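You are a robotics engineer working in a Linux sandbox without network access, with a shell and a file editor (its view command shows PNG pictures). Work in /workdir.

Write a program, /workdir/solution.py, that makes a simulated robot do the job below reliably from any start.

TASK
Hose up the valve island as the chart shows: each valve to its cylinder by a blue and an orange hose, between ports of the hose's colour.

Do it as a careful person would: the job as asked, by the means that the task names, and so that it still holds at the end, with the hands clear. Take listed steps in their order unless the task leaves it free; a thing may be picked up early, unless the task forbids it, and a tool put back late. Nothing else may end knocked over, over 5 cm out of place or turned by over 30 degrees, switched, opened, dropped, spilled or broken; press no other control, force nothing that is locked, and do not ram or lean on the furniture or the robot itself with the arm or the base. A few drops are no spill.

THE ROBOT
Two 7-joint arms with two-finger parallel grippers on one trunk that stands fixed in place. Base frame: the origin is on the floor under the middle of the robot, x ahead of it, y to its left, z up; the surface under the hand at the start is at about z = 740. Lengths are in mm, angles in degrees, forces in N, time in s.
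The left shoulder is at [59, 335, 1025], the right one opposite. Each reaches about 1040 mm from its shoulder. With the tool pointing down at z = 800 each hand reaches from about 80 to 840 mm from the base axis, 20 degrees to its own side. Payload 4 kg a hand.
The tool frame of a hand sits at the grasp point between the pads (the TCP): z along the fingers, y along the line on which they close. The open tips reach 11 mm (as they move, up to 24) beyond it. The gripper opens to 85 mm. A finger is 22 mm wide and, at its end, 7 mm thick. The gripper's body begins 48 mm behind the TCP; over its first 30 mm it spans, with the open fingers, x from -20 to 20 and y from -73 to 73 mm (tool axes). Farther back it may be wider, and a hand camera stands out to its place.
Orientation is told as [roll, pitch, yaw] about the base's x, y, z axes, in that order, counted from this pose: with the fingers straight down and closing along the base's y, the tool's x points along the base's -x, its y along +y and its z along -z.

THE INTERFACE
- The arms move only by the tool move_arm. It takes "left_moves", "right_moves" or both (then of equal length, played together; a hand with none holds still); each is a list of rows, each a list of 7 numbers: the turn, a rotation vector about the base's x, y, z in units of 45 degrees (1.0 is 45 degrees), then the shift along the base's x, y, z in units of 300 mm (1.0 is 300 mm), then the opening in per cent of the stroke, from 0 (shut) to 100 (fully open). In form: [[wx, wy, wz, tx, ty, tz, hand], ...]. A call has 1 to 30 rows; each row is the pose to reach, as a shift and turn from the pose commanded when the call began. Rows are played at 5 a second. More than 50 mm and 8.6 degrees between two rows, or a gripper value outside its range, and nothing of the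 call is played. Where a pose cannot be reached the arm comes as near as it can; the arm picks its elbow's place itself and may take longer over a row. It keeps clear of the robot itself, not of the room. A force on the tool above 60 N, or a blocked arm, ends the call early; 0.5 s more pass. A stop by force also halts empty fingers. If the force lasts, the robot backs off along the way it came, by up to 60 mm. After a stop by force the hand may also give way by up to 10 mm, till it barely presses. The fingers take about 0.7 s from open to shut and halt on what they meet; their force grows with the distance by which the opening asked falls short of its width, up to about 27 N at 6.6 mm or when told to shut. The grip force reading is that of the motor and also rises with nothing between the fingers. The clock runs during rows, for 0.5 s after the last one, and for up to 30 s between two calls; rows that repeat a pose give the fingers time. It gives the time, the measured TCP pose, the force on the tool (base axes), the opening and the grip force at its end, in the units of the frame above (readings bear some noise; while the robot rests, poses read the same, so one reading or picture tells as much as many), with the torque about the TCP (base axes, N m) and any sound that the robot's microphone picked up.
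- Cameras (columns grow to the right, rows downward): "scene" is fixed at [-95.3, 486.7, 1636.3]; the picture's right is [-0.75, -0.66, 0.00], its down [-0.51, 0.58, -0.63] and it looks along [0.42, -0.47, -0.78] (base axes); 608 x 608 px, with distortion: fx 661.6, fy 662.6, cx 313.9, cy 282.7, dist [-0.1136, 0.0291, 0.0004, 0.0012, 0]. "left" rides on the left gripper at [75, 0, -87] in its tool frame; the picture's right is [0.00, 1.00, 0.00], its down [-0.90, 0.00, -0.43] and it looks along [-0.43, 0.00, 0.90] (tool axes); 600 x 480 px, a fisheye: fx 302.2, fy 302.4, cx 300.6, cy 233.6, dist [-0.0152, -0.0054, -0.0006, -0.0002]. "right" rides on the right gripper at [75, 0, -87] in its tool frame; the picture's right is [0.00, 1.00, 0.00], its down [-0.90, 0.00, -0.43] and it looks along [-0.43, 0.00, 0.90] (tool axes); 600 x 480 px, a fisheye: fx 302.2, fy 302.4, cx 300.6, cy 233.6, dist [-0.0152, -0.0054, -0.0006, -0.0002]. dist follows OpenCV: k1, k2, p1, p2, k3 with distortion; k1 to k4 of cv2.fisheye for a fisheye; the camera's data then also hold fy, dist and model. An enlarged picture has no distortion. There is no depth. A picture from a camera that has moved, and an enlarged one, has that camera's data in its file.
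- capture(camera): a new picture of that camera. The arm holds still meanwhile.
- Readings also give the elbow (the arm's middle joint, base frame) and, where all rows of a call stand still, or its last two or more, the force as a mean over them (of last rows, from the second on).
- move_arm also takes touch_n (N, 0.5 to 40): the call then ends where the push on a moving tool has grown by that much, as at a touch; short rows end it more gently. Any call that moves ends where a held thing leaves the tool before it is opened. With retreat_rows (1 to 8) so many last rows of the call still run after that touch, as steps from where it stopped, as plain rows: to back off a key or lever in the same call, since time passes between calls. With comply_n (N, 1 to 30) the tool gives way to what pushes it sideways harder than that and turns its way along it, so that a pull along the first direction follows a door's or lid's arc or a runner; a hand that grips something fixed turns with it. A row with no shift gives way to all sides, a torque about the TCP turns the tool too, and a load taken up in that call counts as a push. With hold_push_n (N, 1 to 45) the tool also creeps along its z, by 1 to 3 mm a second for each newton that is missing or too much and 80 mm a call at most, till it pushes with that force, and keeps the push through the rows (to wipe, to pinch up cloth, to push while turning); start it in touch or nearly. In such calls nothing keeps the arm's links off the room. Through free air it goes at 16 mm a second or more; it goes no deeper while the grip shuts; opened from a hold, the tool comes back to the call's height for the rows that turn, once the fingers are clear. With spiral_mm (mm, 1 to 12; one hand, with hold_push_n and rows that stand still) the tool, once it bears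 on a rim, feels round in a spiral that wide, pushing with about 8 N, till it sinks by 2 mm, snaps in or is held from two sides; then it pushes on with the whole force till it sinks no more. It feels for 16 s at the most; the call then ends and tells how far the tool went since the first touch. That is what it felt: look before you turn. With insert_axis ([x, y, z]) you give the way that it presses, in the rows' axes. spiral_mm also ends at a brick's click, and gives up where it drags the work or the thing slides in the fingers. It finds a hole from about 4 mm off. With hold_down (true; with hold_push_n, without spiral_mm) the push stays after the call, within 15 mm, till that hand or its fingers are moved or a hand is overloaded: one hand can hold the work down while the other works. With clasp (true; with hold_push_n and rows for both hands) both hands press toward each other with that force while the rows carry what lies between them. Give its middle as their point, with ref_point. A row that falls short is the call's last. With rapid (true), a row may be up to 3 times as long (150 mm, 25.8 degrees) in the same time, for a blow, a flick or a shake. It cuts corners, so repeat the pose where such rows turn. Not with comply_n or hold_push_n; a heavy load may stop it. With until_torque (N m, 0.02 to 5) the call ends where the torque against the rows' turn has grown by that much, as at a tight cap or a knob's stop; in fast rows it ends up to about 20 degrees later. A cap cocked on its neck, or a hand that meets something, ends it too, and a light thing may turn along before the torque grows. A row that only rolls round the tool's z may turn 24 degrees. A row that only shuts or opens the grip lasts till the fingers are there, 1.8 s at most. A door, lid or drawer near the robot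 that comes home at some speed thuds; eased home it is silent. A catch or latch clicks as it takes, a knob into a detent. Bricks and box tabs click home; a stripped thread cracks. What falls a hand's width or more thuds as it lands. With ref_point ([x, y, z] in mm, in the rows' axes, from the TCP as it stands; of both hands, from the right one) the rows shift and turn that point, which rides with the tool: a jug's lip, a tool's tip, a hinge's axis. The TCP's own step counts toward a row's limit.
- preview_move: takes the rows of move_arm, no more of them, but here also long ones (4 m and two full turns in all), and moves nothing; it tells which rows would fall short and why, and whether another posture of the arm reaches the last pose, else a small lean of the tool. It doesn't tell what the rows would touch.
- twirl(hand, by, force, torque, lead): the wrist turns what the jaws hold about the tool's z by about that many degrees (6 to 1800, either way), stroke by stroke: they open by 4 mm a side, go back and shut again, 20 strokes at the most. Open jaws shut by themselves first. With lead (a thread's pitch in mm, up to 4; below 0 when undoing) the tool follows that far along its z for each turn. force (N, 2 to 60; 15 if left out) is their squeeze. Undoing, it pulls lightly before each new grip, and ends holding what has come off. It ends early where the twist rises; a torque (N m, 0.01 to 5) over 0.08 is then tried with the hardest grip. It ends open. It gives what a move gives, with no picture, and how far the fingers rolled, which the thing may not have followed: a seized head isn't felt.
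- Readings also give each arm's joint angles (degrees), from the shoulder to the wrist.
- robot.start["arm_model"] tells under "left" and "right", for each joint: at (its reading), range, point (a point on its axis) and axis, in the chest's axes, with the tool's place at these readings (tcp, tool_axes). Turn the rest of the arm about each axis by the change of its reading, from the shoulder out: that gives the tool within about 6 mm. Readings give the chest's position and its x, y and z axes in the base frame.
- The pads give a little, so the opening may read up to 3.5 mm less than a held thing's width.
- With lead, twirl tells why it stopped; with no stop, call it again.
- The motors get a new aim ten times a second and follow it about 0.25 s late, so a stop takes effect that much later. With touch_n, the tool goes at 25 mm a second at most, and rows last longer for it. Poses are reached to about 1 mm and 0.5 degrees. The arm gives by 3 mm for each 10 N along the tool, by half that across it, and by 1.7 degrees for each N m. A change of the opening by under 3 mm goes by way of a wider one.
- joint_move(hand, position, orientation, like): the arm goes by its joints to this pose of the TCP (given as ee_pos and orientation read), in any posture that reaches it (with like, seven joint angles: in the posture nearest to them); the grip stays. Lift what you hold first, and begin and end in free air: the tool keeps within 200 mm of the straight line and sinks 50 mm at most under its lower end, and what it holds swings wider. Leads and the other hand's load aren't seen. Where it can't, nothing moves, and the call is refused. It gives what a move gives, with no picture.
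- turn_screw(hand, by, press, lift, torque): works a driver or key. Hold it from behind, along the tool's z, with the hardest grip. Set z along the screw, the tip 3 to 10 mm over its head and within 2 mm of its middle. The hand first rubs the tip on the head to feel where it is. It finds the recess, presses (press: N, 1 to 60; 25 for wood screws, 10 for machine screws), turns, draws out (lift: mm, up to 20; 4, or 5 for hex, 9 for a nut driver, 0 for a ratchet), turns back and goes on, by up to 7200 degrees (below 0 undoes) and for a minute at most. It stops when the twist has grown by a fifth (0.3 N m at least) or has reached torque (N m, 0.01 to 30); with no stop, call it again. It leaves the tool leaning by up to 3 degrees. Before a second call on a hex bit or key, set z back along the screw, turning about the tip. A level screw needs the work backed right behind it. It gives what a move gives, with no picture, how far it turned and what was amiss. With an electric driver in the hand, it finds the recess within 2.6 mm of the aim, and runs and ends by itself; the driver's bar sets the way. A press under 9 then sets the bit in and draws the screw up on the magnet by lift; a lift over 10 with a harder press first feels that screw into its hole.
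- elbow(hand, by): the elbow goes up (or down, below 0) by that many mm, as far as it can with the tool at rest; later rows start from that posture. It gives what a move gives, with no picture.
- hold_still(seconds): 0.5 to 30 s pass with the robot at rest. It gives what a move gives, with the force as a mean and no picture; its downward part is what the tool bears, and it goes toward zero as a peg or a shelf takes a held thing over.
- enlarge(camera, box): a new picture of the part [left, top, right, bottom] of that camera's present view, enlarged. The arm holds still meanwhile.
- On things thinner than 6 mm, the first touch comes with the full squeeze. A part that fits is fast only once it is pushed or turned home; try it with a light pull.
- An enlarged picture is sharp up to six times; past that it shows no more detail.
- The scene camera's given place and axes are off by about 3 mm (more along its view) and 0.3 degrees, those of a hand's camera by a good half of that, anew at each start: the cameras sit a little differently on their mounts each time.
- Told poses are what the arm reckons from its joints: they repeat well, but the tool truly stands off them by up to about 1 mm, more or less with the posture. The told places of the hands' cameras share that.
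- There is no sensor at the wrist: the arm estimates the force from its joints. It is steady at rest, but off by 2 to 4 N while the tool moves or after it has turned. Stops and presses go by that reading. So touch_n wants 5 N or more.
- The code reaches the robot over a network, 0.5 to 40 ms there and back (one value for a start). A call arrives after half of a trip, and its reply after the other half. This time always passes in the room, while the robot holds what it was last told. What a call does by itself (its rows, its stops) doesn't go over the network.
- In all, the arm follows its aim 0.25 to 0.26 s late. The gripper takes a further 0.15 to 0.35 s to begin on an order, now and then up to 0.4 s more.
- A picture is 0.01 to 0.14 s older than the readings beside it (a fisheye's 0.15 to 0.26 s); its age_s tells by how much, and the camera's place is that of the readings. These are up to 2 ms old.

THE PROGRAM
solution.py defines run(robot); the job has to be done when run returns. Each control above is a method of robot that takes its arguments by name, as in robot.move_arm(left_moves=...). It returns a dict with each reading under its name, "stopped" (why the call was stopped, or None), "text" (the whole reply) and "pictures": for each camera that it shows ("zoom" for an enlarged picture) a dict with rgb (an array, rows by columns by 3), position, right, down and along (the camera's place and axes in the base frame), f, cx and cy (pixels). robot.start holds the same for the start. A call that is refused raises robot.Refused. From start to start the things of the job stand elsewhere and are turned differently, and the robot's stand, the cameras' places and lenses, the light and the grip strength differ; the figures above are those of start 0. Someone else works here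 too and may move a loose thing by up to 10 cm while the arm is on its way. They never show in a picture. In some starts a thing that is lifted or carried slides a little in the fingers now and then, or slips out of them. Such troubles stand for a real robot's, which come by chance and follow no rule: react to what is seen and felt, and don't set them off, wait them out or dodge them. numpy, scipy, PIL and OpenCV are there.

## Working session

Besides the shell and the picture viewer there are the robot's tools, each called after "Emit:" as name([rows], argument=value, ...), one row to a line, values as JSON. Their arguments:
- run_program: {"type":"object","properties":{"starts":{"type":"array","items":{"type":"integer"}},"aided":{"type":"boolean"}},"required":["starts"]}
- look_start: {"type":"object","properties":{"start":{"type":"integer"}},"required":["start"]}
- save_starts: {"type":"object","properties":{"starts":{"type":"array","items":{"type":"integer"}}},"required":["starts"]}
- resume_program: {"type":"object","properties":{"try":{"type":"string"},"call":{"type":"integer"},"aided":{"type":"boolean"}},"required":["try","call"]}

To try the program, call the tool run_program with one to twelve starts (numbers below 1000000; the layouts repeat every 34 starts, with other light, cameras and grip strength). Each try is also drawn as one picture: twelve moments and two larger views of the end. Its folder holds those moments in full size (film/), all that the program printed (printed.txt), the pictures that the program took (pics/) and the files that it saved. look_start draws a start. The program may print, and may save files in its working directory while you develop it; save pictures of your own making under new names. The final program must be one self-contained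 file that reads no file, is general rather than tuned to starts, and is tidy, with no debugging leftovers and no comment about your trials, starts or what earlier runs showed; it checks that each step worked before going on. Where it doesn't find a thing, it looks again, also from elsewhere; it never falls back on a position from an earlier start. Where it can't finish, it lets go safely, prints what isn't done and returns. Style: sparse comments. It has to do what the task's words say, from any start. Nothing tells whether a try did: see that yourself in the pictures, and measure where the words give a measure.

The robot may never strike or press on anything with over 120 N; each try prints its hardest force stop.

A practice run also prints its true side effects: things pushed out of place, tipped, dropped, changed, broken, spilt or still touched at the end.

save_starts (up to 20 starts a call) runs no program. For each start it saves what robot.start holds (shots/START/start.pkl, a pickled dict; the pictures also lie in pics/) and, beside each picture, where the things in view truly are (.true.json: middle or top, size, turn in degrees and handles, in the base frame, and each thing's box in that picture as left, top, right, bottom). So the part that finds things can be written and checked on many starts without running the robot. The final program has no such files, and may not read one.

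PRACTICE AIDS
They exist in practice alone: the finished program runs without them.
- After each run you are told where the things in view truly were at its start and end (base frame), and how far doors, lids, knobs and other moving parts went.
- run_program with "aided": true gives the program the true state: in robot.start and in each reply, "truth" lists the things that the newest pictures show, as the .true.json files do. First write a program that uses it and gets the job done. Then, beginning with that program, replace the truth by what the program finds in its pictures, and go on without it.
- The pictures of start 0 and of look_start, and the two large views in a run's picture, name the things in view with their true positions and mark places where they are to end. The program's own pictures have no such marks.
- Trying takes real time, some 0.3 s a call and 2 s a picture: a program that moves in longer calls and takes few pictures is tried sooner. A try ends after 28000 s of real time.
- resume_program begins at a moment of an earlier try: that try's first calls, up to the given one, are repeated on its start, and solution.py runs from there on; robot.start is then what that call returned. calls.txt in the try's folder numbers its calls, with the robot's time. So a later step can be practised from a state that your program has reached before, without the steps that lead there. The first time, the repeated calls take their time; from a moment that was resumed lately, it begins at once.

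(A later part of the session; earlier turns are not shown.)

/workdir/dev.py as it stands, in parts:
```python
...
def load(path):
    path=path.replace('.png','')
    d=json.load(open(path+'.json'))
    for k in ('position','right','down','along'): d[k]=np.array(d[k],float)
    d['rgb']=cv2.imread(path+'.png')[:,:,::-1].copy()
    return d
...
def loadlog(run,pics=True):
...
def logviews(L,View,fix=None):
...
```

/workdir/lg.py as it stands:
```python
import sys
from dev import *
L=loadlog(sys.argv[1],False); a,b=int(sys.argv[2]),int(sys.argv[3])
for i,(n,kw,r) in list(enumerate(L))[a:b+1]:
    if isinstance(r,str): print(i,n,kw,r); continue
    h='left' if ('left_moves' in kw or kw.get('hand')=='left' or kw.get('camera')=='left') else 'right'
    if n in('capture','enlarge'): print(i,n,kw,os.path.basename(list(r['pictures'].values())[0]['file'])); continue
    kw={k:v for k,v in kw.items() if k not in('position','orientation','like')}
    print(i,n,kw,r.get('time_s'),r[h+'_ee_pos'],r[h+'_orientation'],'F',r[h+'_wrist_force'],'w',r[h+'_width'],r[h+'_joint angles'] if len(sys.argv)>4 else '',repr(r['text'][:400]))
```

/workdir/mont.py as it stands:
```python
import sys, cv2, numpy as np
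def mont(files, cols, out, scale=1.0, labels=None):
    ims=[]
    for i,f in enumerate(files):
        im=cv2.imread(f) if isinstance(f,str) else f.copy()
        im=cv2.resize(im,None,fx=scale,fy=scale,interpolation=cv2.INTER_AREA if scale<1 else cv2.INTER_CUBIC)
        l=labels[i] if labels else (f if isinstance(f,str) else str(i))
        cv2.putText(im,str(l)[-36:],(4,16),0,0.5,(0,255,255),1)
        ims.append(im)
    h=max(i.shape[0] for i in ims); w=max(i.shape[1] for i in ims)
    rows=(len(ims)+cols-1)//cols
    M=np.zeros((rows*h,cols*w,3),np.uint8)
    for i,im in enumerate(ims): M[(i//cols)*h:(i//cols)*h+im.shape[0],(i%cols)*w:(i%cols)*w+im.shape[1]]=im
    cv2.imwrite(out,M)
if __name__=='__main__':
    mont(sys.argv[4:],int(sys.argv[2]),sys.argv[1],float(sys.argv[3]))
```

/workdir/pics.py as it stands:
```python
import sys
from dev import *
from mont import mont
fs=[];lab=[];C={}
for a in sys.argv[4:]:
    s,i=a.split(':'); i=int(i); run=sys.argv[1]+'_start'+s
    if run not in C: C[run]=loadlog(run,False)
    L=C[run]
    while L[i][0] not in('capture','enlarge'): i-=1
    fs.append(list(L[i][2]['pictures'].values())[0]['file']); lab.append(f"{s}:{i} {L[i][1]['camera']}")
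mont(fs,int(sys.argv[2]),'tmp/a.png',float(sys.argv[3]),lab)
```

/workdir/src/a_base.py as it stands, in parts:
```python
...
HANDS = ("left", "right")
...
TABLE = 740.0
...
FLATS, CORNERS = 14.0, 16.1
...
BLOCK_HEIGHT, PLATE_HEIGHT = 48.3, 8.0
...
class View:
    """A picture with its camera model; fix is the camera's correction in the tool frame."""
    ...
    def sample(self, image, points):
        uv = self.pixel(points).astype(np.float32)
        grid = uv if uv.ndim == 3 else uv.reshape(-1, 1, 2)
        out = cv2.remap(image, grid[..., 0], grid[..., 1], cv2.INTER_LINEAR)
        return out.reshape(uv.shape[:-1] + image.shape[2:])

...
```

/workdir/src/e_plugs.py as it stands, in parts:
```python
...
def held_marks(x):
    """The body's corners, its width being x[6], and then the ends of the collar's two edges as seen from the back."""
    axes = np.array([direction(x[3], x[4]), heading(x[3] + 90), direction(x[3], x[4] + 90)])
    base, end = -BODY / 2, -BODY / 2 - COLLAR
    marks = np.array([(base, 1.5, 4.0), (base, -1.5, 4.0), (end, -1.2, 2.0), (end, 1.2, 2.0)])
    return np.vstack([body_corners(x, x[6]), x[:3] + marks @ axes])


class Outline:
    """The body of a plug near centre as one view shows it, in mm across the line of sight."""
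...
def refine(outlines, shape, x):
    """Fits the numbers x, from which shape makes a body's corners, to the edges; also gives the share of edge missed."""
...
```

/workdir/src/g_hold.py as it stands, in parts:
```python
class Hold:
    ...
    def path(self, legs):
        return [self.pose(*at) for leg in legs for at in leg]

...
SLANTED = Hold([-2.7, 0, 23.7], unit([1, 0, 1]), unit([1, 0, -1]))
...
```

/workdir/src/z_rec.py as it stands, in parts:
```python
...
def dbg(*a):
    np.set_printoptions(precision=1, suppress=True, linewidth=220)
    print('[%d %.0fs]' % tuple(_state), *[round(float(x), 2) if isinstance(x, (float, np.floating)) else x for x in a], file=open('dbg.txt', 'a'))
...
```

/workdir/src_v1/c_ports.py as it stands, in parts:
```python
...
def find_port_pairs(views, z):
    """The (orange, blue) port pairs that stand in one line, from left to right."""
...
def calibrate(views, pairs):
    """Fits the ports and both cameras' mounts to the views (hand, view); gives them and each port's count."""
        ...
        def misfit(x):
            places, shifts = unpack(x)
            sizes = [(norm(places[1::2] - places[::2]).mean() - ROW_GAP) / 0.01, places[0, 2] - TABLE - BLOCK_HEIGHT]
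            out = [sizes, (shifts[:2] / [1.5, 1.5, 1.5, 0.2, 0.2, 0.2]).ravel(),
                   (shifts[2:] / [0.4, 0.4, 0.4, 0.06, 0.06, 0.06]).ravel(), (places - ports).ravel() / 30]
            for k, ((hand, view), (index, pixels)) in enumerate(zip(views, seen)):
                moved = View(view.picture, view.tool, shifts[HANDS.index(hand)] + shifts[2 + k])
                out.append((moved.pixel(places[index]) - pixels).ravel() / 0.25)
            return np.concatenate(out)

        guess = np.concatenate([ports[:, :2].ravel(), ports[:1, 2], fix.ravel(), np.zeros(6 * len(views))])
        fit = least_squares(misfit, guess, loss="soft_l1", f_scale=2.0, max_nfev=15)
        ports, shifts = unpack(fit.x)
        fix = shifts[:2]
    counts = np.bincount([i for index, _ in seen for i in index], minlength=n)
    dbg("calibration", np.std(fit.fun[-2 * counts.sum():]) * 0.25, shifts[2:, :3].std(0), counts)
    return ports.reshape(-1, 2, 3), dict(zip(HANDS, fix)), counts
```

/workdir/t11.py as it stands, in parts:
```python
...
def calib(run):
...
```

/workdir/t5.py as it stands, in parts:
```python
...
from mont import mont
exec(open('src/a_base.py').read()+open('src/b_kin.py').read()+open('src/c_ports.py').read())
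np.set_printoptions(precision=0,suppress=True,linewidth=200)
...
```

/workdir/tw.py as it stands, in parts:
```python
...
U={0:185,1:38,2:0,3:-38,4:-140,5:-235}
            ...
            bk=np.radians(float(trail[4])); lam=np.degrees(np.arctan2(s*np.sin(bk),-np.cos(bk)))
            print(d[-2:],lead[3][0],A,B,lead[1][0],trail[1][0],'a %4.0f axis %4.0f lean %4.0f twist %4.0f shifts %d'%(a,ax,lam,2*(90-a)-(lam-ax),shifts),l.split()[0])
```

```bash
cd /workdir && python3 - <<'E'
s=open('tw.py').read()
s=s.replace("            print(d[-2:]","            rest=np.array(lead[4].split(),float); inw=np.degrees(np.arctan2(U[A]-rest[1],v0-rest[0])); th=(float(lead[5])-inw+180)%360-180\n            a0=-s*inw; tot=s*th+180-2*90+(90-a0)*2+a0-lam\n            print('theta %5.0f a0 %4.0f total %5.0f |'%(s*th,a0,tot),d[-2:]")
open('tw.py','w').write(s)
E
python3 tw.py 014; python3 pics.py 014 4 0.5 39:63 39:92 39:128 39:163 39:264 39:291 37:89 37:226
```

```text
theta   112 a0  -18 total   310 | 34 b 5 2 r r a  -20 axis   -6 lean   -0 twist  215 shifts 0 [90
theta  -112 a0   18 total    75 | 34 b 1 4 r r a   18 axis    6 lean  -25 twist  174 shifts 0 [155
theta   154 a0   24 total   310 | 34 b 0 3 r l a   10 axis  -11 lean    0 twist  148 shifts 0 [311
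theta    94 a0  -36 total   285 | 34 o 5 2 r r a   59 axis   79 lean   25 twist  116 shifts 1 [459
theta   -95 a0   60 total    50 | 34 o 1 4 r l a  -41 axis  -41 lean  -25 twist  246 shifts 2 [775
theta    82 a0  -48 total   310 | 35 b 5 2 r r a   24 axis   17 lean    0 twist  149 shifts 3 [315
theta   156 a0  -24 total   385 | 35 b 1 4 r r a  -27 axis  -53 lean  -25 twist  206 shifts 0 [380
theta  -125 a0   30 total    25 | 35 b 0 3 r r a   24 axis  -37 lean   -0 twist   96 shifts 0 [570
theta  -149 a0    6 total    50 | 37 b 2 5 r r a   10 axis   -6 lean  -25 twist  180 shifts 0 [89
theta  -125 a0   30 total    25 | 37 b 4 1 l r a   28 axis   11 lean    0 twist  135 shifts 0 [153
theta  -119 a0   36 total    25 | 37 b 0 3 r l a   37 axis   24 lean   -0 twist  130 shifts 0 [226
theta  -101 a0   54 total    75 | 37 o 2 5 r r a  -35 axis  -53 lean  -50 twist  246 shifts 1 [311
theta  -101 a0   54 total    25 | 37 o 1 4 r l a   49 axis   29 lean   -0 twist  112 shifts 1 [394
theta  -119 a0   36 total    25 | 37 o 0 3 r l a   38 axis   24 lean   -0 twist  128 shifts 0 [459
theta   -94 a0   36 total    75 | 38 b 5 2 r r a  -24 axis  -45 lean  -25 twist  207 shifts 2 [232
theta  -119 a0   36 total    25 | 38 b 4 1 r r a   35 axis   17 lean    0 twist  127 shifts 0 [320
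theta  -150 a0   30 total   -25 | 38 b 3 0 l r a   33 axis   37 lean   25 twist  126 shifts 0 [401
theta  -107 a0   48 total    -0 | 38 o 5 2 r r a   42 axis   24 lean   25 twist   94 shifts 1 [525
theta   106 a0  -24 total   310 | 39 b 2 5 r l a  -24 axis    0 lean   -0 twist  229 shifts 0 [92
theta  -119 a0   36 total    -0 | 39 b 4 1 l r a   39 axis   29 lean   25 twist  107 shifts 0 [163
theta  -125 a0   30 total    50 | 39 b 3 0 l l a   35 axis  -37 lean  -25 twist   98 shifts 0 [291
theta  -126 a0   54 total   -25 | 39 o 5 2 l r a   53 axis   37 lean   25 twist   85 shifts 0 [361
theta  -138 a0   42 total   -25 | 39 o 4 1 l r a   43 axis   29 lean   25 twist   97 shifts 0 [426
theta   100 a0  -30 total   360 | 40 b 5 2 r r a  -31 axis  -11 lean  -50 twist  281 shifts 0 [136
theta   107 a0  -48 total   385 | 42 b 5 2 r r a  -49 axis  -32 lean  -50 twist  296 shifts 0 [92
theta   155 a0   -0 total   335 | 42 b 4 1 r l a    2 axis  -18 lean    0 twist  158 shifts 0 [230
theta  -119 a0   36 total    50 | 45 b 5 2 r r a  -48 axis  -53 lean  -25 twist  247 shifts 2 [174
theta   156 a0  -24 total   360 | 45 b 1 4 l r a  -31 axis  -18 lean   -0 twist  223 shifts 5 [354
```

View /workdir/tmp/a.png

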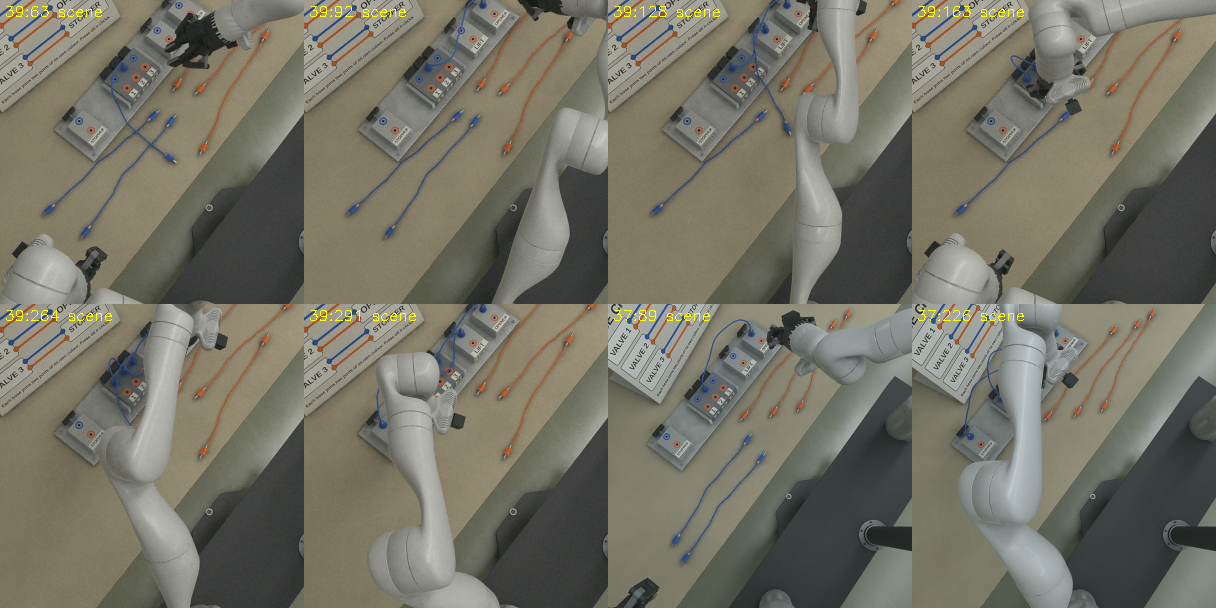

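```bash
cd /workdir && python3 pics.py 014 4 0.52 41:191 41:193 42:326 42:328 43:172 43:174 44:233 44:235
```

```text
(no output)
```

View /workdir/tmp/a.png

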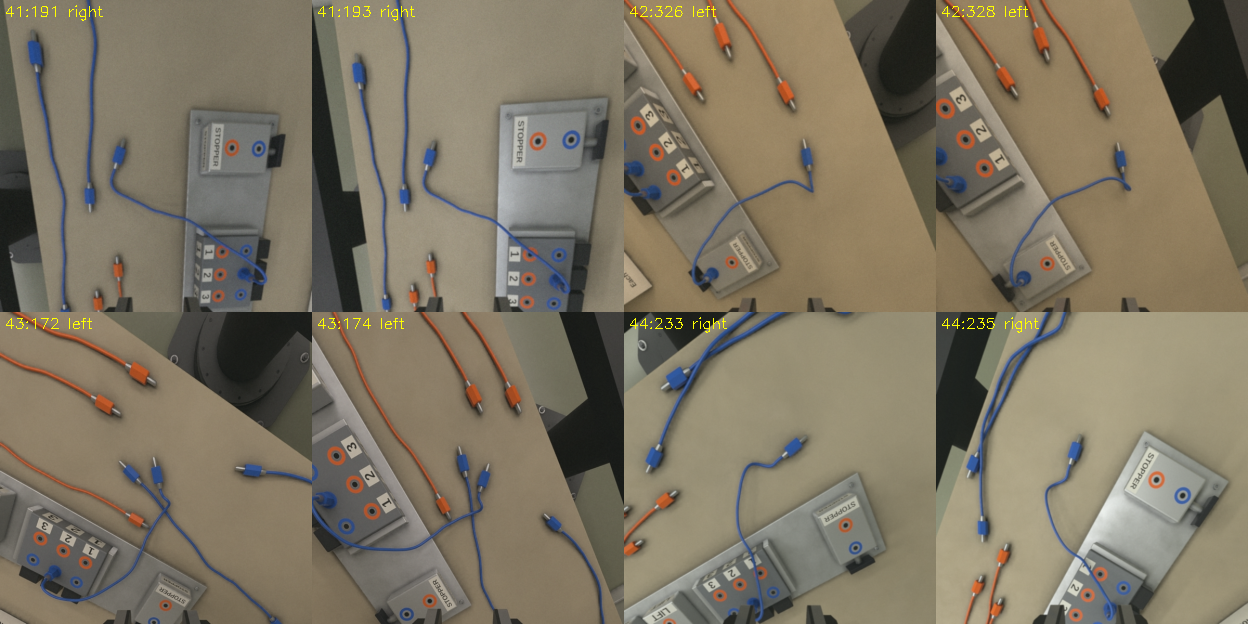

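```bash
cd /workdir && grep -a -E "^\[(17[0-9]|18[0-9]|19[0-9]|20[0-9]) " runs/014_start34/printed.txt | cut -c1-150; echo; grep -a -E "^\[(6[0-9]|7[0-9]|8[0-9]|9[0-9]|10[0-9]|11[0-9]|23[0-9]|24[0-9]) " runs/014_start35/printed.txt | cut -c1-150; python3 pics.py 014 4 0.52 34:183 34:188 34:192 35:106 35:111 35:238 35:242 40:217
```

```text
[170 412s] close True [745.5 274.3  -1.9  -4.5] [1.8 2.  0. ] [7.3 7.3 7.3]
[175 419s] in hand [-0.2 -0.9  0.8  0.3  0.2 15.4] 0.19 free [-0.4  1.2 -2.9] 0.16 15.7
[184 451s] in hand [-0.3 -0.9  0.6  0.2 -3.5 15.4] 0.15 free [-0.2  0.5  0.7] 0.15 15.7
[184 451s] ring None
[186 470s] pressed [-6.3  2.5 14.4] False 13.5  8.3
[188 471s] in hand [-3.8  0.3 12.5 -0.8 -7.6 11.5] 0.38 free [-2.4  5.5 24.9] 0.49 13.5
[188 471s] ring None
[190 490s] pressed [ 1.9  2.1 13.7] False 13.5  6.3
[192 491s] in hand [-3.2  0.7 -2.2 -1.7  6.1 13.1] 0.3 free [-1.9 -7.9 28.3] 0.37 13.5
[192 491s] ring None
[194 510s] pressed [ 2.   5.6 16.7] False 13.5  5.9
[204 538s]    obs failed

[60 149s] pressed [-0.6 -0.7 -0.9] True 15.6 and): it sank and bears again, or is held from two 6.0
[63 153s] pull 3.5 7.5
[65 154s] in hand [-1.  -0.3  0.6 -0.1  0.9 15.4] 0.21 free [-0.8  1.4  6.6] 0.13 15.6
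[65 154s] ring [-1.9 -0.8]
[67 160s] pressed [ 0.2 -0.3 -0. ] False 15.6 and): it sank and bears again, or is held from two 4.1
[70 163s] pull 7.7 -6.3
[72 165s] in hand [-3.3 -0.2  0.1 -0.4  1.9 15.5] 0.22 free [-3.2  2.3  9.3] 0.12 15.6
[72 165s] ring [-2.  -0.8]
[74 173s] pressed [2.7 2.  2.3] False 15.6 and): it sank and bears again, or is held from two 4.2
[84 200s]    obs failed
[101 224s]   cand [-201.5  412.1  746.1] 2.37 6.17
[101 224s]   cand [-79.2 482.9 746.1] 2.92 7.69
[101 224s]   cand [-143.   128.5  746.1] 2.92 7.18
[101 224s] LEAD right (5, 'blue') [-201.5  412.1  746.1] rest [-138. -433.    0.] back 155.0 6.17
[106 239s] close True [746.6 246.9  -3.   -1.6] [ 1.5 -0.   0. ] [6.4 6.4 6.4]
[111 246s] in hand: nothing
[114 249s]    obs failed
[234 514s] close True [745.4 204.2   2.3  -4.9] [-0.6  2.1  0. ] [7. 7. 7.]
[239 520s] in hand [-0.1 -0.6  0.9  0.3  2.3 15.4] 0.13 free [-0.5  2.  -5.6] 0.07 15.6
[242 531s] CARRY STOP None 2.7 [ 23.7  -8.2 840.7]
[245 536s]    obs failed
[249 541s]   cand [-100.2 -188.7  747.5] [-0.5  0.9  0.2] True 147.73 160.66 1.0 966.91 off 243.91
```

View /workdir/tmp/a.png

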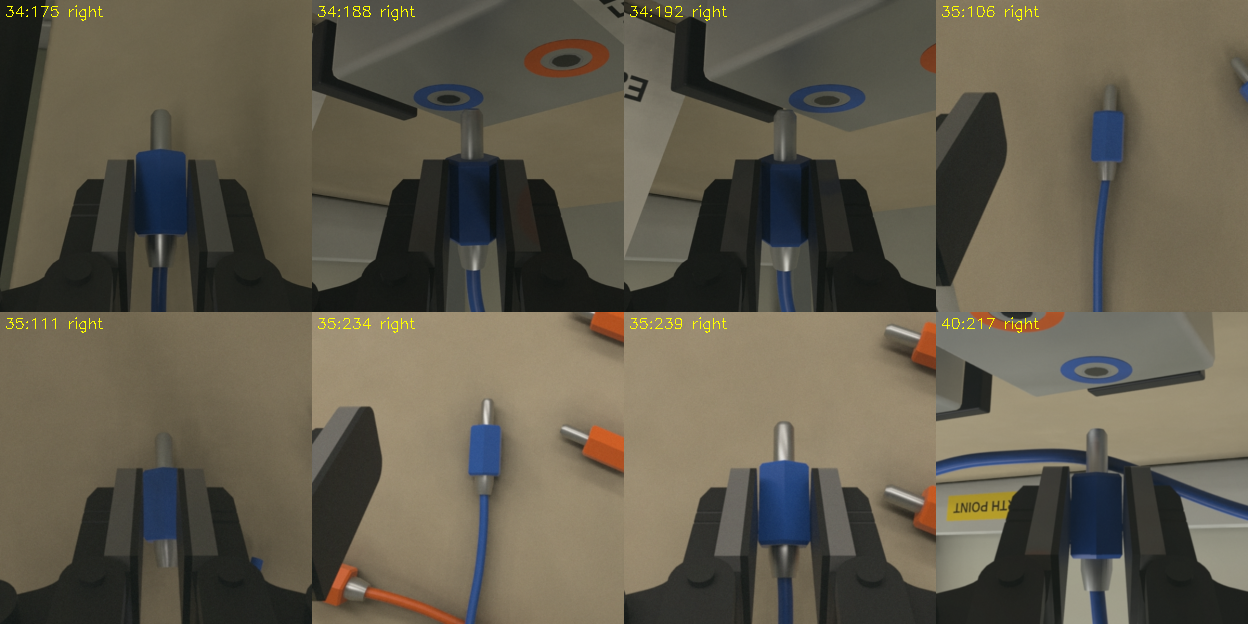

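```bash
cd /workdir && python3 lg.py 014_start34 182 186 | sed 's/"[a-z]* joints allow[^\\"]*//' | cut -c1-330;  python3 lg.py 014_start35 107 113 | sed 's/"[a-z]* joints allow[^\\"]*//'| cut -c1-300; python3 lg.py 014_start35 240 243 | sed 's/"[a-z]* joints allow[^\\"]*//'| cut -c1-300; python3 - <<'E'
import glob,json,re,collections
C=collections.Counter()
for d in sorted(glob.glob('runs/014_start*')):
    L=json.load(open(d+'/log.json'))
    for i,(n,kw,r) in enumerate(L):
        if isinstance(r,dict):
            for l in r.get('text','').split('\n'):
                if 'left the tool' in l or ('heard' in l and 'snap' not in l and 'pop' not in l): print(d[-2:],i,l[:90])
E
python3 pics.py 014 3 0.6 34:184 35:111 35:114
```

```text
182 move_arm {'right_moves': 22} 447.7 [444.8, 4.2, 904.5] [-0.2, -44.5, 50.3] F [-2.9, 1.7, -0.7] w 15.7  "
183 move_arm {'right_moves': 13} 450.9 [498.7, 69.8, 841.2] [0.2, -45.3, 50.1] F [-2.8, 0.2, -1.7] w 15.7  "
184 enlarge {'camera': 'right', 'box': [210, 168, 389, 348]} 219_zoom.png
185 move_arm {'right_moves': 5} 452.5 [498.8, 69.0, 831.6] [0.0, -44.9, 50.3] F [-3.4, 0.1, 1.0] w 15.7  "
186 move_arm {'right_moves': 5, 'hold_push_n': 20, 'spiral_mm': 5, 'insert_axis': [0, 0, -1]} 469.6 [492.5, 71.9, 828.8] [-0.1, -44.8, 50.2] F [-2.0, -3.7, 8.3] w 13.5  \nthe right tool went since the first touch: [-6.1, 2.9, -2.7]"
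107 move_arm {'right_moves': 4} 240.8 [414.2, 347.5, 781.4] [-0.1, 45.1, -112.7] F [0.8, 3.0, 4.1] w 32.4  "
108 move_arm {'right_moves': 7, 'touch_n': 8} 242.8 [414.6, 348.4, 764.6] [-0.1, 45.0, -113.2] F [0.4, -0.4, 0.4] w 32.4  "
109 move_arm {'right_moves': 3} 244.3 [414.3, 348.6, 765.2] [-0.2, 45.1, -113.2] F [-1.8, 0.4, 1.8] w 15.6  "
110 move_arm {'right_moves': 4} 245.6 [414.9, 348.3, 793.6] [-0.1, 44.7, -113.2] F [-0.7, 0.4, -0.2] w 0.0  "
111 enlarge {'camera': 'right', 'box': [209, 166, 389, 346]} 136_zoom.png
112 move_arm {'right_moves': 3} 247.2 [414.9, 348.3, 793.7] [-0.1, 44.7, -113.2] F [-0.6, 0.5, -0.1] w 26.9  "
113 move_arm {'right_moves': 8} 249.4 [415.1, 348.3, 999.3] [0.0, 44.7, -113.2] F [0.7, -0.6, 0.9] w 26.9  "
240 move_arm {'right_moves': 12} 523.2 [496.9, -469.8, 867.1] [0.3, 45.1, 24.3] F [0.1, 2.4, 0.2] w 15.6  "
241 move_arm {'right_moves': 23} 528.3 [567.2, -93.6, 903.3] [-0.4, -44.5, 25.1] F [0.2, 2.4, 5.1] w 15.6  "
242 move_arm {'right_moves': 13} 531.4 [644.1, -58.4, 840.7] [0.1, -45.5, 24.8] F [1.7, 3.2, 6.0] w 2.7  "
243 move_arm {'right_moves': 3} 533.1 [644.2, -58.4, 840.9] [0.0, -45.6, 24.8] F [2.6, 3.2, 5.3] w 27.3  "
35 246 heard: thud
35 612 stopped in row 5 (left hand): the held thing left the tool; the commanded pose is now the 
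35 850 stopped in row 2 (right hand): the held thing left the tool; the commanded pose is now the
36 198 heard: thud
36 243 heard: thud
36 288 heard: thud
```

View /workdir/tmp/a.png

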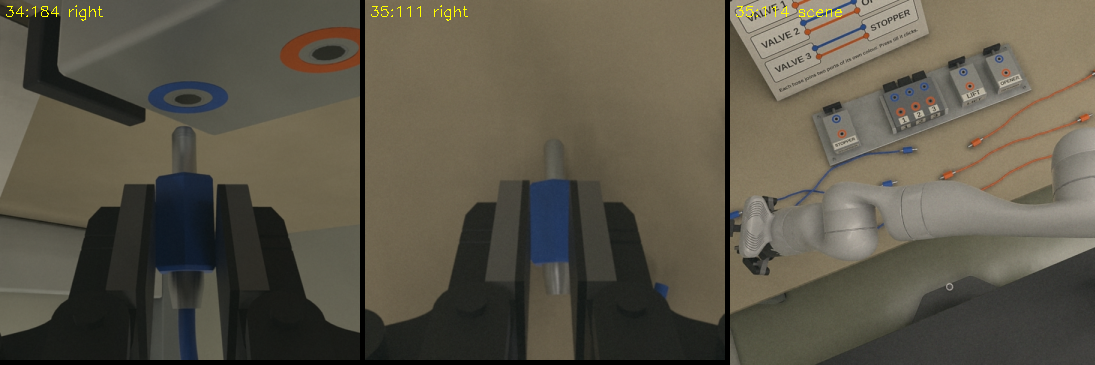

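```bash
cd /workdir && cat > fp.py <<'E'
import glob,json,re,sys,os,numpy as np
from scipy.spatial.transform import Rotation
for d in sorted(glob.glob(f'runs/{sys.argv[1]}_start*')):
    L=json.load(open(d+'/log.json')); f=d+'/dbg.txt' if os.path.exists(d+'/dbg.txt') else d+'/printed.txt'
    first=False; out=[]
    for l in open(f):
        m=re.search(r'(LEAD|TRAIL) (\w+) \((\d), .(\w+).\).* back (\S+)',l)
        if m: first=True; t=m
        m=re.search(r'in hand \[(.*?)\]',l)
        if m: x=np.array(m[1].split(),float)
        m=re.search(r'ring (.*)',l)
        if m and l[0]=='[' and l.split()[2]=='ring': ring=m[1]
        m=re.match(r'\[(\d+) .*pressed \[(.*?)\] (\w+)',l)
        if m and first:
            first=False; i=int(m[1]); r=L[i][2]; dt=r['time_s']-L[i-1][2]['time_s']
            w=re.search(r'first touch: \[(.*?)\]',r['text']); w=np.array(w[1].split(','),float) if w else np.zeros(3)
            b=np.radians(float(t[5])); bk=np.array([np.cos(b),np.sin(b),0]); sd=np.cross([0,0,1],bk); p=np.array(m[2].split(),float)
            if len(sys.argv)>2 or dt>5.2 or m[3]!='True': print(d[-2:],i,t[2][0],t[3],t[4][0],'dt %4.1f went b%5.1f s%5.1f z%5.1f end b%5.1f s%5.1f'%(dt,w@bk,w@sd,w[2],p@bk,p@sd),m[3][0],'hand',x[:3],'ring',ring)
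            out.append((dt,p@bk,p@sd,t[2]=='left'))
    o=np.array(out)
    print('  ',d[-2:],len(o),'dt med %.1f'%np.median(o[:,0]),*['%s b%.1f s%.1f'%(h,*np.median(o[o[:,3]==k,1:3],0)) for k,h in enumerate('rl') if (o[:,3]==k).any()])
E
python3 fp.py 014
```

```text
34 56 r 5 b dt  6.5 went b  3.3 s  0.3 z-16.3 end b  3.6 s -0.3 T hand [ 1.  -0.9 -1.1] ring [ 1.9 -0.4]
34 83 r 2 b dt 10.5 went b  1.1 s -1.6 z -7.7 end b  0.9 s -1.5 T hand [ 0.6 -0.9 -0.2] ring [-0.2 -1.3]
34 121 r 1 b dt  5.8 went b  3.5 s  0.6 z-14.9 end b  3.4 s  0.3 T hand [ 0.5 -1.  -2.3] ring [-4.  -3.3]
34 186 r 0 b dt 17.1 went b  1.7 s -6.5 z -2.7 end b  2.1 s -6.4 F hand [-0.3 -0.9  0.6] ring None
34 272 r 0 b dt  9.3 went b -3.6 s -0.3 z-14.4 end b -3.6 s -0.8 T hand [ 0.  -1.1 -0.1] ring None
34 342 l 5 o dt  5.8 went b  3.9 s  0.1 z-13.5 end b  3.0 s  0.1 T hand [ 0.3 -0.5  0.6] ring [ 1.8 -0.2]
34 636 l 4 o dt  5.8 went b  4.6 s  0.1 z-11.1 end b  4.2 s  0.7 F hand [ 0.2 -0.5 -0. ] ring [1.3 0. ]
34 768 l 4 o dt 13.4 went b  0.5 s -1.1 z -8.0 end b  1.5 s -1.2 T hand [-0.1 -0.5 -0.2] ring [ 1.9 -0.1]
34 925 r 0 o dt 11.5 went b -1.4 s -1.1 z-15.0 end b -1.6 s -0.3 T hand [ 0.3 -1.7  0.2] ring [-3.6  1.2]
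   34 18 dt med 5.1 r b1.9 s-0.5 l b1.8 s0.2
35 198 r 5 b dt 10.8 went b  1.3 s  0.5 z -6.9 end b  1.6 s  0.6 T hand [-0.6 -0.6  0.6] ring [-3.2 -0.7]
35 410 l 3 b dt  3.8 went b  1.5 s  0.3 z-16.5 end b  1.0 s  1.1 F hand [-0.1 -0.2  0.8] ring [-3.5 -1.2]
35 537 r 0 b dt 13.3 went b  3.8 s -0.0 z -7.4 end b  3.2 s -0.5 T hand [-0.8  0.2  1.7] ring [-2.9  0. ]
35 730 r 2 o dt  6.2 went b  0.7 s -0.6 z -7.3 end b  0.9 s -0.8 F hand [ 0.4 -0.7  0.5] ring None
   35 10 dt med 4.1 r b0.4 s-0.5 l b0.8 s0.8
   36 3 dt med 4.0 r b0.4 s-0.1
   37 12 dt med 4.1 r b1.2 s-0.3 l b1.2 s0.6
   38 9 dt med 4.2 r b1.3 s-0.2 l b0.3 s0.7
39 253 l 3 b dt  3.7 went b  2.4 s  0.5 z -3.2 end b  3.2 s  0.8 F hand [-0.3 -0.6  0.8] ring [-0.8 -0.6]
39 472 r 3 o dt  6.5 went b  4.5 s  0.4 z-16.0 end b  4.3 s -1.4 F hand [ 0.4 -0.6  0.1] ring None
   39 13 dt med 3.9 r b1.5 s-0.8 l b1.3 s0.8
40 129 r 2 b dt 11.1 went b  0.3 s -0.2 z -7.6 end b  0.5 s  0.2 F hand [-0.3 -0.7  0.8] ring [ 0.2 -0.8]
40 213 r 4 b dt  3.9 went b  0.4 s -0.1 z -9.4 end b  0.2 s -0.8 F hand [-0.4 -0.8  1. ] ring [-1.6  0.2]
40 271 r 4 b dt  6.1 went b  0.8 s -0.4 z -7.1 end b  0.7 s -0.6 F hand [-0.3 -0.6  0.4] ring [-0.9 -0.1]
   40 7 dt med 4.2 r b0.5 s-0.5
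41 99 r 5 b dt 12.0 went b  0.7 s  1.0 z -7.9 end b  0.8 s  0.2 T hand [-0.1 -0.3 -0.1] ring [-1.6 -0.8]
   41 3 dt med 4.4 r b1.2 s-0.1 l b1.6 s-0.1
   42 5 dt med 3.4 r b1.1 s-0.0 l b0.6 s0.8
   43 2 dt med 4.0 r b-1.0 s-0.0 l b0.8 s0.6
   44 1 dt med 4.1 l b1.5 s0.4
   45 5 dt med 3.5 r b0.9 s-0.0 l b0.1 s0.5
```

```bash
cd /workdir && grep -a calibration runs/014_start*/printed.txt | cut -c15-110; cat > t21.py <<'E'
from t11 import *
import sys
U=np.array([185,38,0,-38,-140,-235])
for s in sys.argv[1:]:
    L=loadlog('014_start'+s); V=logviews(L,View); cal=[(h,v) for i,h,v in V if v.fisheye][:8]
    pairs=find_port_pairs([View(L[0][2]['pictures'][h]) for h in HANDS],788)
    if len(pairs)!=6: print('pairs',len(pairs)); continue
    P,fix,c=calibrate(cal,pairs)
    o=np.round(P[2,0,:2]/50+[.6,0])*50-[30,0]
    T=np.array([[[o[0]+40*k,o[1]+u,788.3] for k in (0,1)] for u in U])
    print(s,fix); print((P-T)[:,0].T, (P-T)[:,1].T,sep='\n')
E
python3 t21.py 43 34 35
```

```text
34/printed.txt:[18 57s] calibration 0.07 [0.4 0.8 0.3] [3 4 8 8 8 8 8 8 6 7 4 6]
35/printed.txt:[21 52s] calibration 0.05 [0.2 0.1 0.2] [4 4 8 8 8 8 8 8 7 8 5 3]
36/printed.txt:[19 49s] calibration 0.05 [0.2 0.2 0.2] [5 5 8 8 8 8 8 8 7 8 5 4]
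37/printed.txt:[19 52s] calibration 0.04 [0.1 0.1 0.1] [3 5 7 8 8 8 8 8 6 8 3 5]
38/printed.txt:[21 53s] calibration 0.05 [0.2 0.2 0.3] [5 5 8 8 8 8 8 8 7 7 3 4]
39/printed.txt:[19 54s] calibration 0.04 [0.1 0.1 0.1] [3 5 7 8 8 8 8 8 6 8 5 5]
40/printed.txt:[19 53s] calibration 0.06 [0.4 0.3 0.2] [3 5 7 8 8 8 8 8 6 8 6 5]
41/printed.txt:[18 52s] calibration 0.04 [0.3 0.2 0.1] [4 5 7 8 8 8 8 8 7 8 5 6]
42/printed.txt:[20 60s] calibration 0.04 [0.2 0.2 0.1] [5 4 7 8 8 8 8 8 7 7 6 4]
43/printed.txt:[19 53s] calibration 0.12 [0.7 0.5 0.4] [3 5 8 8 8 8 8 8 6 8 5 4]
44/printed.txt:[19 51s] calibration 0.04 [0.1 0.2 0.1] [4 3 6 8 8 8 8 8 8 8 4 6]
45/printed.txt:[21 53s] calibration 0.05 [0.3 0.2 0.2] [3 4 8 8 8 8 8 8 7 8 4 4]
calibration 0.05218197634355959 [0.2  0.33 0.28] [3 5 8 8 8 8 8 8 6 8 5 4]
43 {'left': array([-0.09, -1.12, -0.63,  0.32,  0.05, -0.08]), 'right': array([-2.82, -1.17,  0.06, -0.01, -0.16,  0.01])}
[[ 0.56  0.58  0.59  0.59  0.57  0.56]
 [-0.37 -0.42 -0.44 -0.46 -0.56 -0.72]
 [-1.04 -1.04 -1.04 -1.04 -1.04 -1.04]]
[[ 0.5   0.61  0.59  0.59  0.58  0.59]
 [-0.51 -0.46 -0.47 -0.52 -0.56 -0.74]
 [-1.04 -1.04 -1.04 -1.04 -1.04 -1.04]]
calibration 0.06446998300385283 [0.39 0.75 0.26] [3 4 8 8 8 8 8 8 6 7 4 6]
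34 {'left': array([ 0.64,  1.18, -1.73,  0.06, -0.01, -0.18]), 'right': array([-0.53, -1.61,  2.09, -0.09, -0.07, -0.03])}
[[-0.29  0.24  0.37  0.49  0.82  1.1 ]
 [-1.21 -0.75 -0.74 -0.74 -0.93 -1.22]
 [ 0.54  0.54  0.54  0.54  0.54  0.54]]
[[-0.4   0.22  0.37  0.49  0.88  1.18]
 [-1.07 -0.67 -0.65 -0.63 -0.82 -1.15]
 [ 0.54  0.54  0.54  0.54  0.54  0.54]]
pairs 5
```

```bash
cd /workdir && cat > t21.py <<'E'
from t11 import *
import sys,time
U=np.array([185,38,0,-38,-140,-235])
for s in sys.argv[2:]:
    L=loadlog(sys.argv[1]+'_start'+s); V=logviews(L,View)
    n=[i for i,(a,b,c) in enumerate(L) if a=='enlarge'][0]
    cal=[(h,v) for i,h,v in V if v.fisheye and i<n][-8:]
    pairs=max((find_port_pairs([v for h,v in cal[:k]],788.3) for k in (1,2,4)),key=lambda p:len(p)==6)
    out=[]
    for jit in ([0,0,0],[1.5,-1,0]):
        t=time.time(); dbg=lambda *a: out.append(np.r_[a[1],a[2]])
        P,fix,c=calibrate(cal,pairs+jit)
        o=np.round((P[2,0,:2]-[20,0])/50)*50+[20,0]
        T=np.array([[[o[0]+40*k,o[1]+u,788.3] for k in (0,1)] for u in U]); E=(P-T).mean(1)
        print(s,'ex',E[[0,2,5],0],'ey',E[[0,2,5],1],'ez %.2f'%E[0,2],'res',out[-1],'%.1fs'%(time.time()-t))
    pickle.dump((P,fix),open(f'tmp/cal_{sys.argv[1]}_start{s}.pkl','wb'))
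E
python3 t21.py 014 34 35 37 40 43
```

```text
calibration 0.06446813984502488 [0.39 0.75 0.26] [3 4 8 8 8 8 8 8 6 7 4 6]Traceback (most recent call last):
  File "/workdir/t21.py", line 15, in <module>
    print(s,'ex',E[[0,2,5],0],'ey',E[[0,2,5],1],'ez %.2f'%E[0,2],'res',out[-1],'%.1fs'%(time.time()-t))
                                                                       ~~~^^^^
IndexError: list index out of range
```

```bash
cd /workdir && sed -i 's/t=time.time(); dbg=lambda/t=time.time(); import t11; t11.dbg=lambda/' t21.py && python3 t21.py 014 34 35 37 40 43
```

```text
34 ex [-0.34  0.37  1.14] ey [-1.14 -0.69 -1.19] ez 0.54 res [0.06 0.39 0.75 0.26] 2.0s
34 ex [-0.35  0.37  1.14] ey [-1.14 -0.7  -1.19] ez 0.54 res [0.06 0.39 0.76 0.26] 1.8s
35 ex [0.39 0.36 0.36] ey [ 0.   -0.17 -0.49] ez -0.85 res [0.05 0.16 0.15 0.17] 1.4s
35 ex [0.39 0.36 0.36] ey [ 0.   -0.17 -0.49] ez -0.85 res [0.05 0.16 0.15 0.17] 1.5s
37 ex [0.38 0.31 0.16] ey [0.22 0.18 0.29] ez -0.18 res [0.04 0.1  0.12 0.12] 1.7s
37 ex [2.24 1.93 1.58] ey [1.25 0.77 1.13] ez -1.83 res [0.07 0.78 0.31 0.15] 1.8s
40 ex [-0.4  -0.89 -1.75] ey [0.87 0.24 1.02] ez 1.27 res [0.08 0.51 0.43 0.34] 1.7s
40 ex [ 1.52  0.86 -0.06] ey [-0.42 -0.74 -0.66] ez -0.58 res [0.06 0.35 0.25 0.19] 1.8s
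43 ex [0.53 0.59 0.57] ey [-0.44 -0.46 -0.73] ez -1.03 res [0.05 0.2  0.33 0.28] 1.7s
43 ex [4.17 4.   4.45] ey [-0.14 -0.79 -2.15] ez -2.96 res [0.15 0.78 0.65 0.3 ] 1.5s
```

```bash
cd /workdir && python3 - <<'E'
s=open('src/c_ports.py').read()
s=s.replace("""        fit = least_squares(misfit, guess, loss="soft_l1", f_scale=2.0, max_nfev=15)
""","""        guess = least_squares(misfit, guess, method="lm").x
        fit = least_squares(misfit, guess, loss="soft_l1", f_scale=2.0, x_scale="jac", max_nfev=15)
""")
s=s.replace("places[0, 2] - TABLE - BLOCK_HEIGHT]","(places[0, 2] - TABLE - BLOCK_HEIGHT) / 0.6]")
open('src/c_ports.py','w').write(s)
E
python3 t21.py 014 34 35 36 37 38 39 40 41 42 43 44 45 | awk 'NR%2==1 || /^(40|43|37)/'
```

```text
34 ex [-0.29  0.42  1.18] ey [-1.14 -0.69 -1.17] ez 0.40 res [0.06 0.39 0.76 0.26] 1.8s
35 ex [0.3  0.27 0.27] ey [ 0.   -0.16 -0.48] ez -0.68 res [0.05 0.17 0.16 0.17] 1.5s
36 ex [-0.04 -0.18 -0.46] ey [0.37 0.1  0.06] ez -0.07 res [0.05 0.16 0.16 0.18] 2.3s
37 ex [0.36 0.29 0.14] ey [0.22 0.18 0.29] ez -0.14 res [0.04 0.1  0.12 0.12] 2.2s
37 ex [0.36 0.29 0.14] ey [0.23 0.18 0.29] ez -0.14 res [0.04 0.1  0.12 0.12] 1.5s
38 ex [0.76 0.46 0.03] ey [ 0.01 -0.05  0.11] ez 0.37 res [0.05 0.23 0.22 0.27] 1.5s
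39 ex [ 0.05 -0.03 -0.15] ey [0.18 0.1  0.18] ez -0.06 res [0.04 0.06 0.06 0.12] 1.8s
40 ex [ 1.46  0.81 -0.12] ey [-0.41 -0.74 -0.66] ez -0.46 res [0.06 0.36 0.25 0.19] 1.5s
40 ex [ 1.47  0.81 -0.12] ey [-0.41 -0.74 -0.66] ez -0.46 res [0.06 0.36 0.25 0.19] 1.5s
41 ex [ 0.19 -0.27 -0.91] ey [ 0.24 -0.06 -0.02] ez -0.11 res [0.04 0.26 0.2  0.09] 1.5s
42 ex [0.16 0.13 0.05] ey [1.02 0.64 0.59] ez -0.38 res [0.04 0.22 0.19 0.14] 1.4s
43 ex [0.45 0.5  0.47] ey [-0.43 -0.45 -0.71] ez -0.83 res [0.05 0.18 0.35 0.28] 1.6s
43 ex [0.45 0.5  0.47] ey [-0.43 -0.45 -0.71] ez -0.83 res [0.05 0.18 0.35 0.28] 1.6s
44 ex [-0.58 -0.17  0.31] ey [ 0.1   0.2  -0.07] ez 0.00 res [0.04 0.12 0.17 0.1 ] 1.5s
45 ex [0.95 0.61 0.18] ey [-0.04 -0.    0.46] ez 0.05 res [0.05 0.3  0.24 0.21] 1.8s
```

```bash
cd /workdir && cat > t22.py <<'E'
from t11 import *
import re,sys
def fit(v,colour,gain):
    p,r=v.tool; centre, axes = p + r @ SLANTED.centre, SLANTED.axes @ r.T
    if gain:
        patch=v.sample(v.rgb,centre+np.array([(a,b,6.0) for a in range(-7,8,2) for b in range(-5,6,2)])@axes)
        g=np.clip(gain/np.median(patch.max(1)),1,5)
        v.rgb=v.rgb.astype(np.float32)*g; v._tints=None; v._chromas={}
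    o=Outline(v,colour,centre)
    if not o.found: return None
    x=[*(axes@(o.middle-centre)),0,0,0,CORNERS]
    free,m=refine([o],lambda x: centre+held_marks(x)@axes,x)
    x,rigid=refine([o],lambda x: centre+held_marks(np.insert(x,4,0))@axes,np.delete(free,4))
    return np.r_[x,rigid]
if __name__=='__main__':
  R={0:[],130:[]}
  for s in range(34,46):
    run=f'014_start{s}'; L,b,V=calib(run); ids=None
    for l in open(f'runs/{run}/printed.txt'):
        m=re.search(r'(LEAD|TRAIL) (\w+) \((\d), .(\w+).\)',l)
        if m: ids=[]; col=m[4]
        m=re.match(r'\[(\d+) \S+ in hand',l)
        if m and ids is not None:
            ids.append(int(m[1]))
            if len(ids)==2:
                for g in R:
                    f=[fit(V[i],col,g) for i in ids]
                    R[g].append([s,ids[1],*np.concatenate([np.full(7,np.nan) if x is None else x for x in f]),L[ids[1]-1][2][L[ids[1]][1]['camera']+'_width']])
                ids=None
  pickle.dump(R,open('tmp/ih.pkl','wb'))
  for g,A in R.items():
    A=np.array(A); a,b=A[:,2:9],A[:,9:16]
    print(g,len(A),'missing',np.isnan(a[:,0]).sum(),np.isnan(b[:,0]).sum(),'misfit pct',np.nanpercentile(a[:,6],[50,90,98]),np.nanpercentile(b[:,6],[50,90,98]))
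    print(' pick  mean',np.nanmean(a,0),'std',np.nanstd(a,0)); print(' diff  mean',np.nanmean(b-a,0),'std',np.nanstd(b-a,0))
  A=np.array(R[130]); d=A[:,9:12]-A[:,2:5]
  for row,dd in zip(A,d):
    if not (np.abs(dd)<[1,.6,1.8]).all(): print(row[:2].astype(int),row[2:9],row[9:])
E
python3 t22.py
```

```text
0 112 missing 0 10 misfit pct [0.17 0.28 0.37] [0.22 0.41 0.58]
 pick  mean [ 0.08 -0.58  0.1   0.17  0.85 15.47  0.18] std [0.55 0.27 0.9  1.11 3.37 0.31 0.07]
 diff  mean [-0.12  0.04  0.29 -0.22 -0.83 -0.05  0.07] std [0.73 0.28 0.69 1.47 3.86 0.37 0.11]
130 112 missing 0 8 misfit pct [0.17 0.28 0.37] [0.22 0.39 0.46]
 pick  mean [ 0.08 -0.58  0.11  0.18  0.85 15.47  0.18] std [0.55 0.27 0.9  1.11 3.37 0.31 0.07]
 diff  mean [-0.16  0.04  0.28 -0.17 -0.73 -0.04  0.06] std [0.54 0.27 0.7  1.31 3.73 0.41 0.1 ]
[ 34 923] [ 0.41 -0.98  1.28  0.42  2.44 15.55  0.12] [ 0.45 -1.66  0.08 -0.96  2.74 16.66  0.27 15.7 ]
[ 35 151] [ 0.08 -0.74  0.27 -0.6  -3.   15.39  0.17] [ nan  nan  nan  nan  nan  nan  nan 13.7]
[ 35 371] [ 0.25 -0.63  0.51 -0.12 -0.55 15.46  0.17] [ 0.02  0.14  0.64 -0.1  -2.89 16.39  0.34 15.2 ]
[ 35 459] [-0.11 -0.59  0.8   1.11  2.41 15.4   0.09] [ nan  nan  nan  nan  nan  nan  nan 13.7]
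[ 35 497] [-0.85 -1.09  2.22 -0.82  5.37 14.1   0.11] [ nan  nan  nan  nan  nan  nan  nan 15.2]
[ 35 666] [-0.05 -0.27 -0.21 -0.12 -0.95 15.51  0.16] [-0.55  0.85 -1.57 -0.18  2.   17.47  0.4  15.6 ]
[ 35 775] [ 0.48 -1.41  1.7   5.2  21.88 15.18  0.37] [-1.3  -0.95  4.12  4.43  0.02 16.25  0.45 13.7 ]
[ 35 821] [-0.45 -1.01  0.62  3.68  6.71 15.88  0.28] [-1.17 -0.3  -1.48  3.1   8.04 16.05  0.45 13.7 ]
[ 35 870] [ 0.11 -1.46  1.23  5.11 12.71 16.04  0.42] [-0.36 -0.75  0.73  4.51  3.7  16.6   0.53 13.7 ]
[36 54] [-0.3  -0.36 -0.69  0.62  1.21 15.47  0.07] [-1.15 -1.13  1.76  6.32 13.81 16.03  0.46 15.1 ]
[ 36 171] [-0.14 -0.38  1.82 -0.33  4.05 16.17  0.44] [ nan  nan  nan  nan  nan  nan  nan 13.7]
[ 36 216] [-0.81 -0.97 -0.58  5.    8.13 15.42  0.37] [ nan  nan  nan  nan  nan  nan  nan 13.7]
[ 36 261] [-0.27 -1.23  1.06 -0.98  4.25 15.8   0.36] [ nan  nan  nan  nan  nan  nan  nan 13.7]
[39 54] [-0.35 -0.57  0.55  0.73  1.26 15.41  0.23] [-0.51  0.23  0.71 -3.42 -7.46 15.89  0.4  15.6 ]
[40 54] [-0.83 -1.01  1.26 -0.6   3.95 14.4   0.11] [ nan  nan  nan  nan  nan  nan  nan 13.7]
[43 55] [ 1.89 -0.77 -1.81 -0.53  1.39 15.5   0.09] [ nan  nan  nan  nan  nan  nan  nan 13.7]
[ 43 161] [ 2.5  -0.42 -2.11  0.01 -1.28 15.48  0.17] [ 1.89  0.26 -1.41  1.01 -3.65 15.78  0.41 15.1 ]
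[44 55] [-0.44 -0.57  0.38  0.65  2.45 15.37  0.2 ] [-1.28 -1.18  2.67  4.01 12.62 15.07  0.44 15.1 ]
[ 44 101] [-0.54 -0.52  0.58  1.02  2.47 15.34  0.24] [-1.38 -0.32  3.43 -4.99 -8.51 15.44  0.38 13.7 ]
[ 44 148] [ 0.15 -0.6   0.18  0.17  0.53 15.4   0.17] [-0.2   0.4   0.11 -5.47 -7.81 16.11  0.44 15.1 ]
[ 44 224] [-0.12 -0.88  2.29 -0.96  7.66 14.18  0.18] [ 4.66 -0.57  5.42 -1.78  0.29 15.84  0.76 13.7 ]
[ 45 120] [ 0.58 -0.48 -0.15 -0.27  2.64 15.67  0.19] [ 0.23 -1.14  0.1  -0.26  3.04 17.16  0.3  15.6 ]
```

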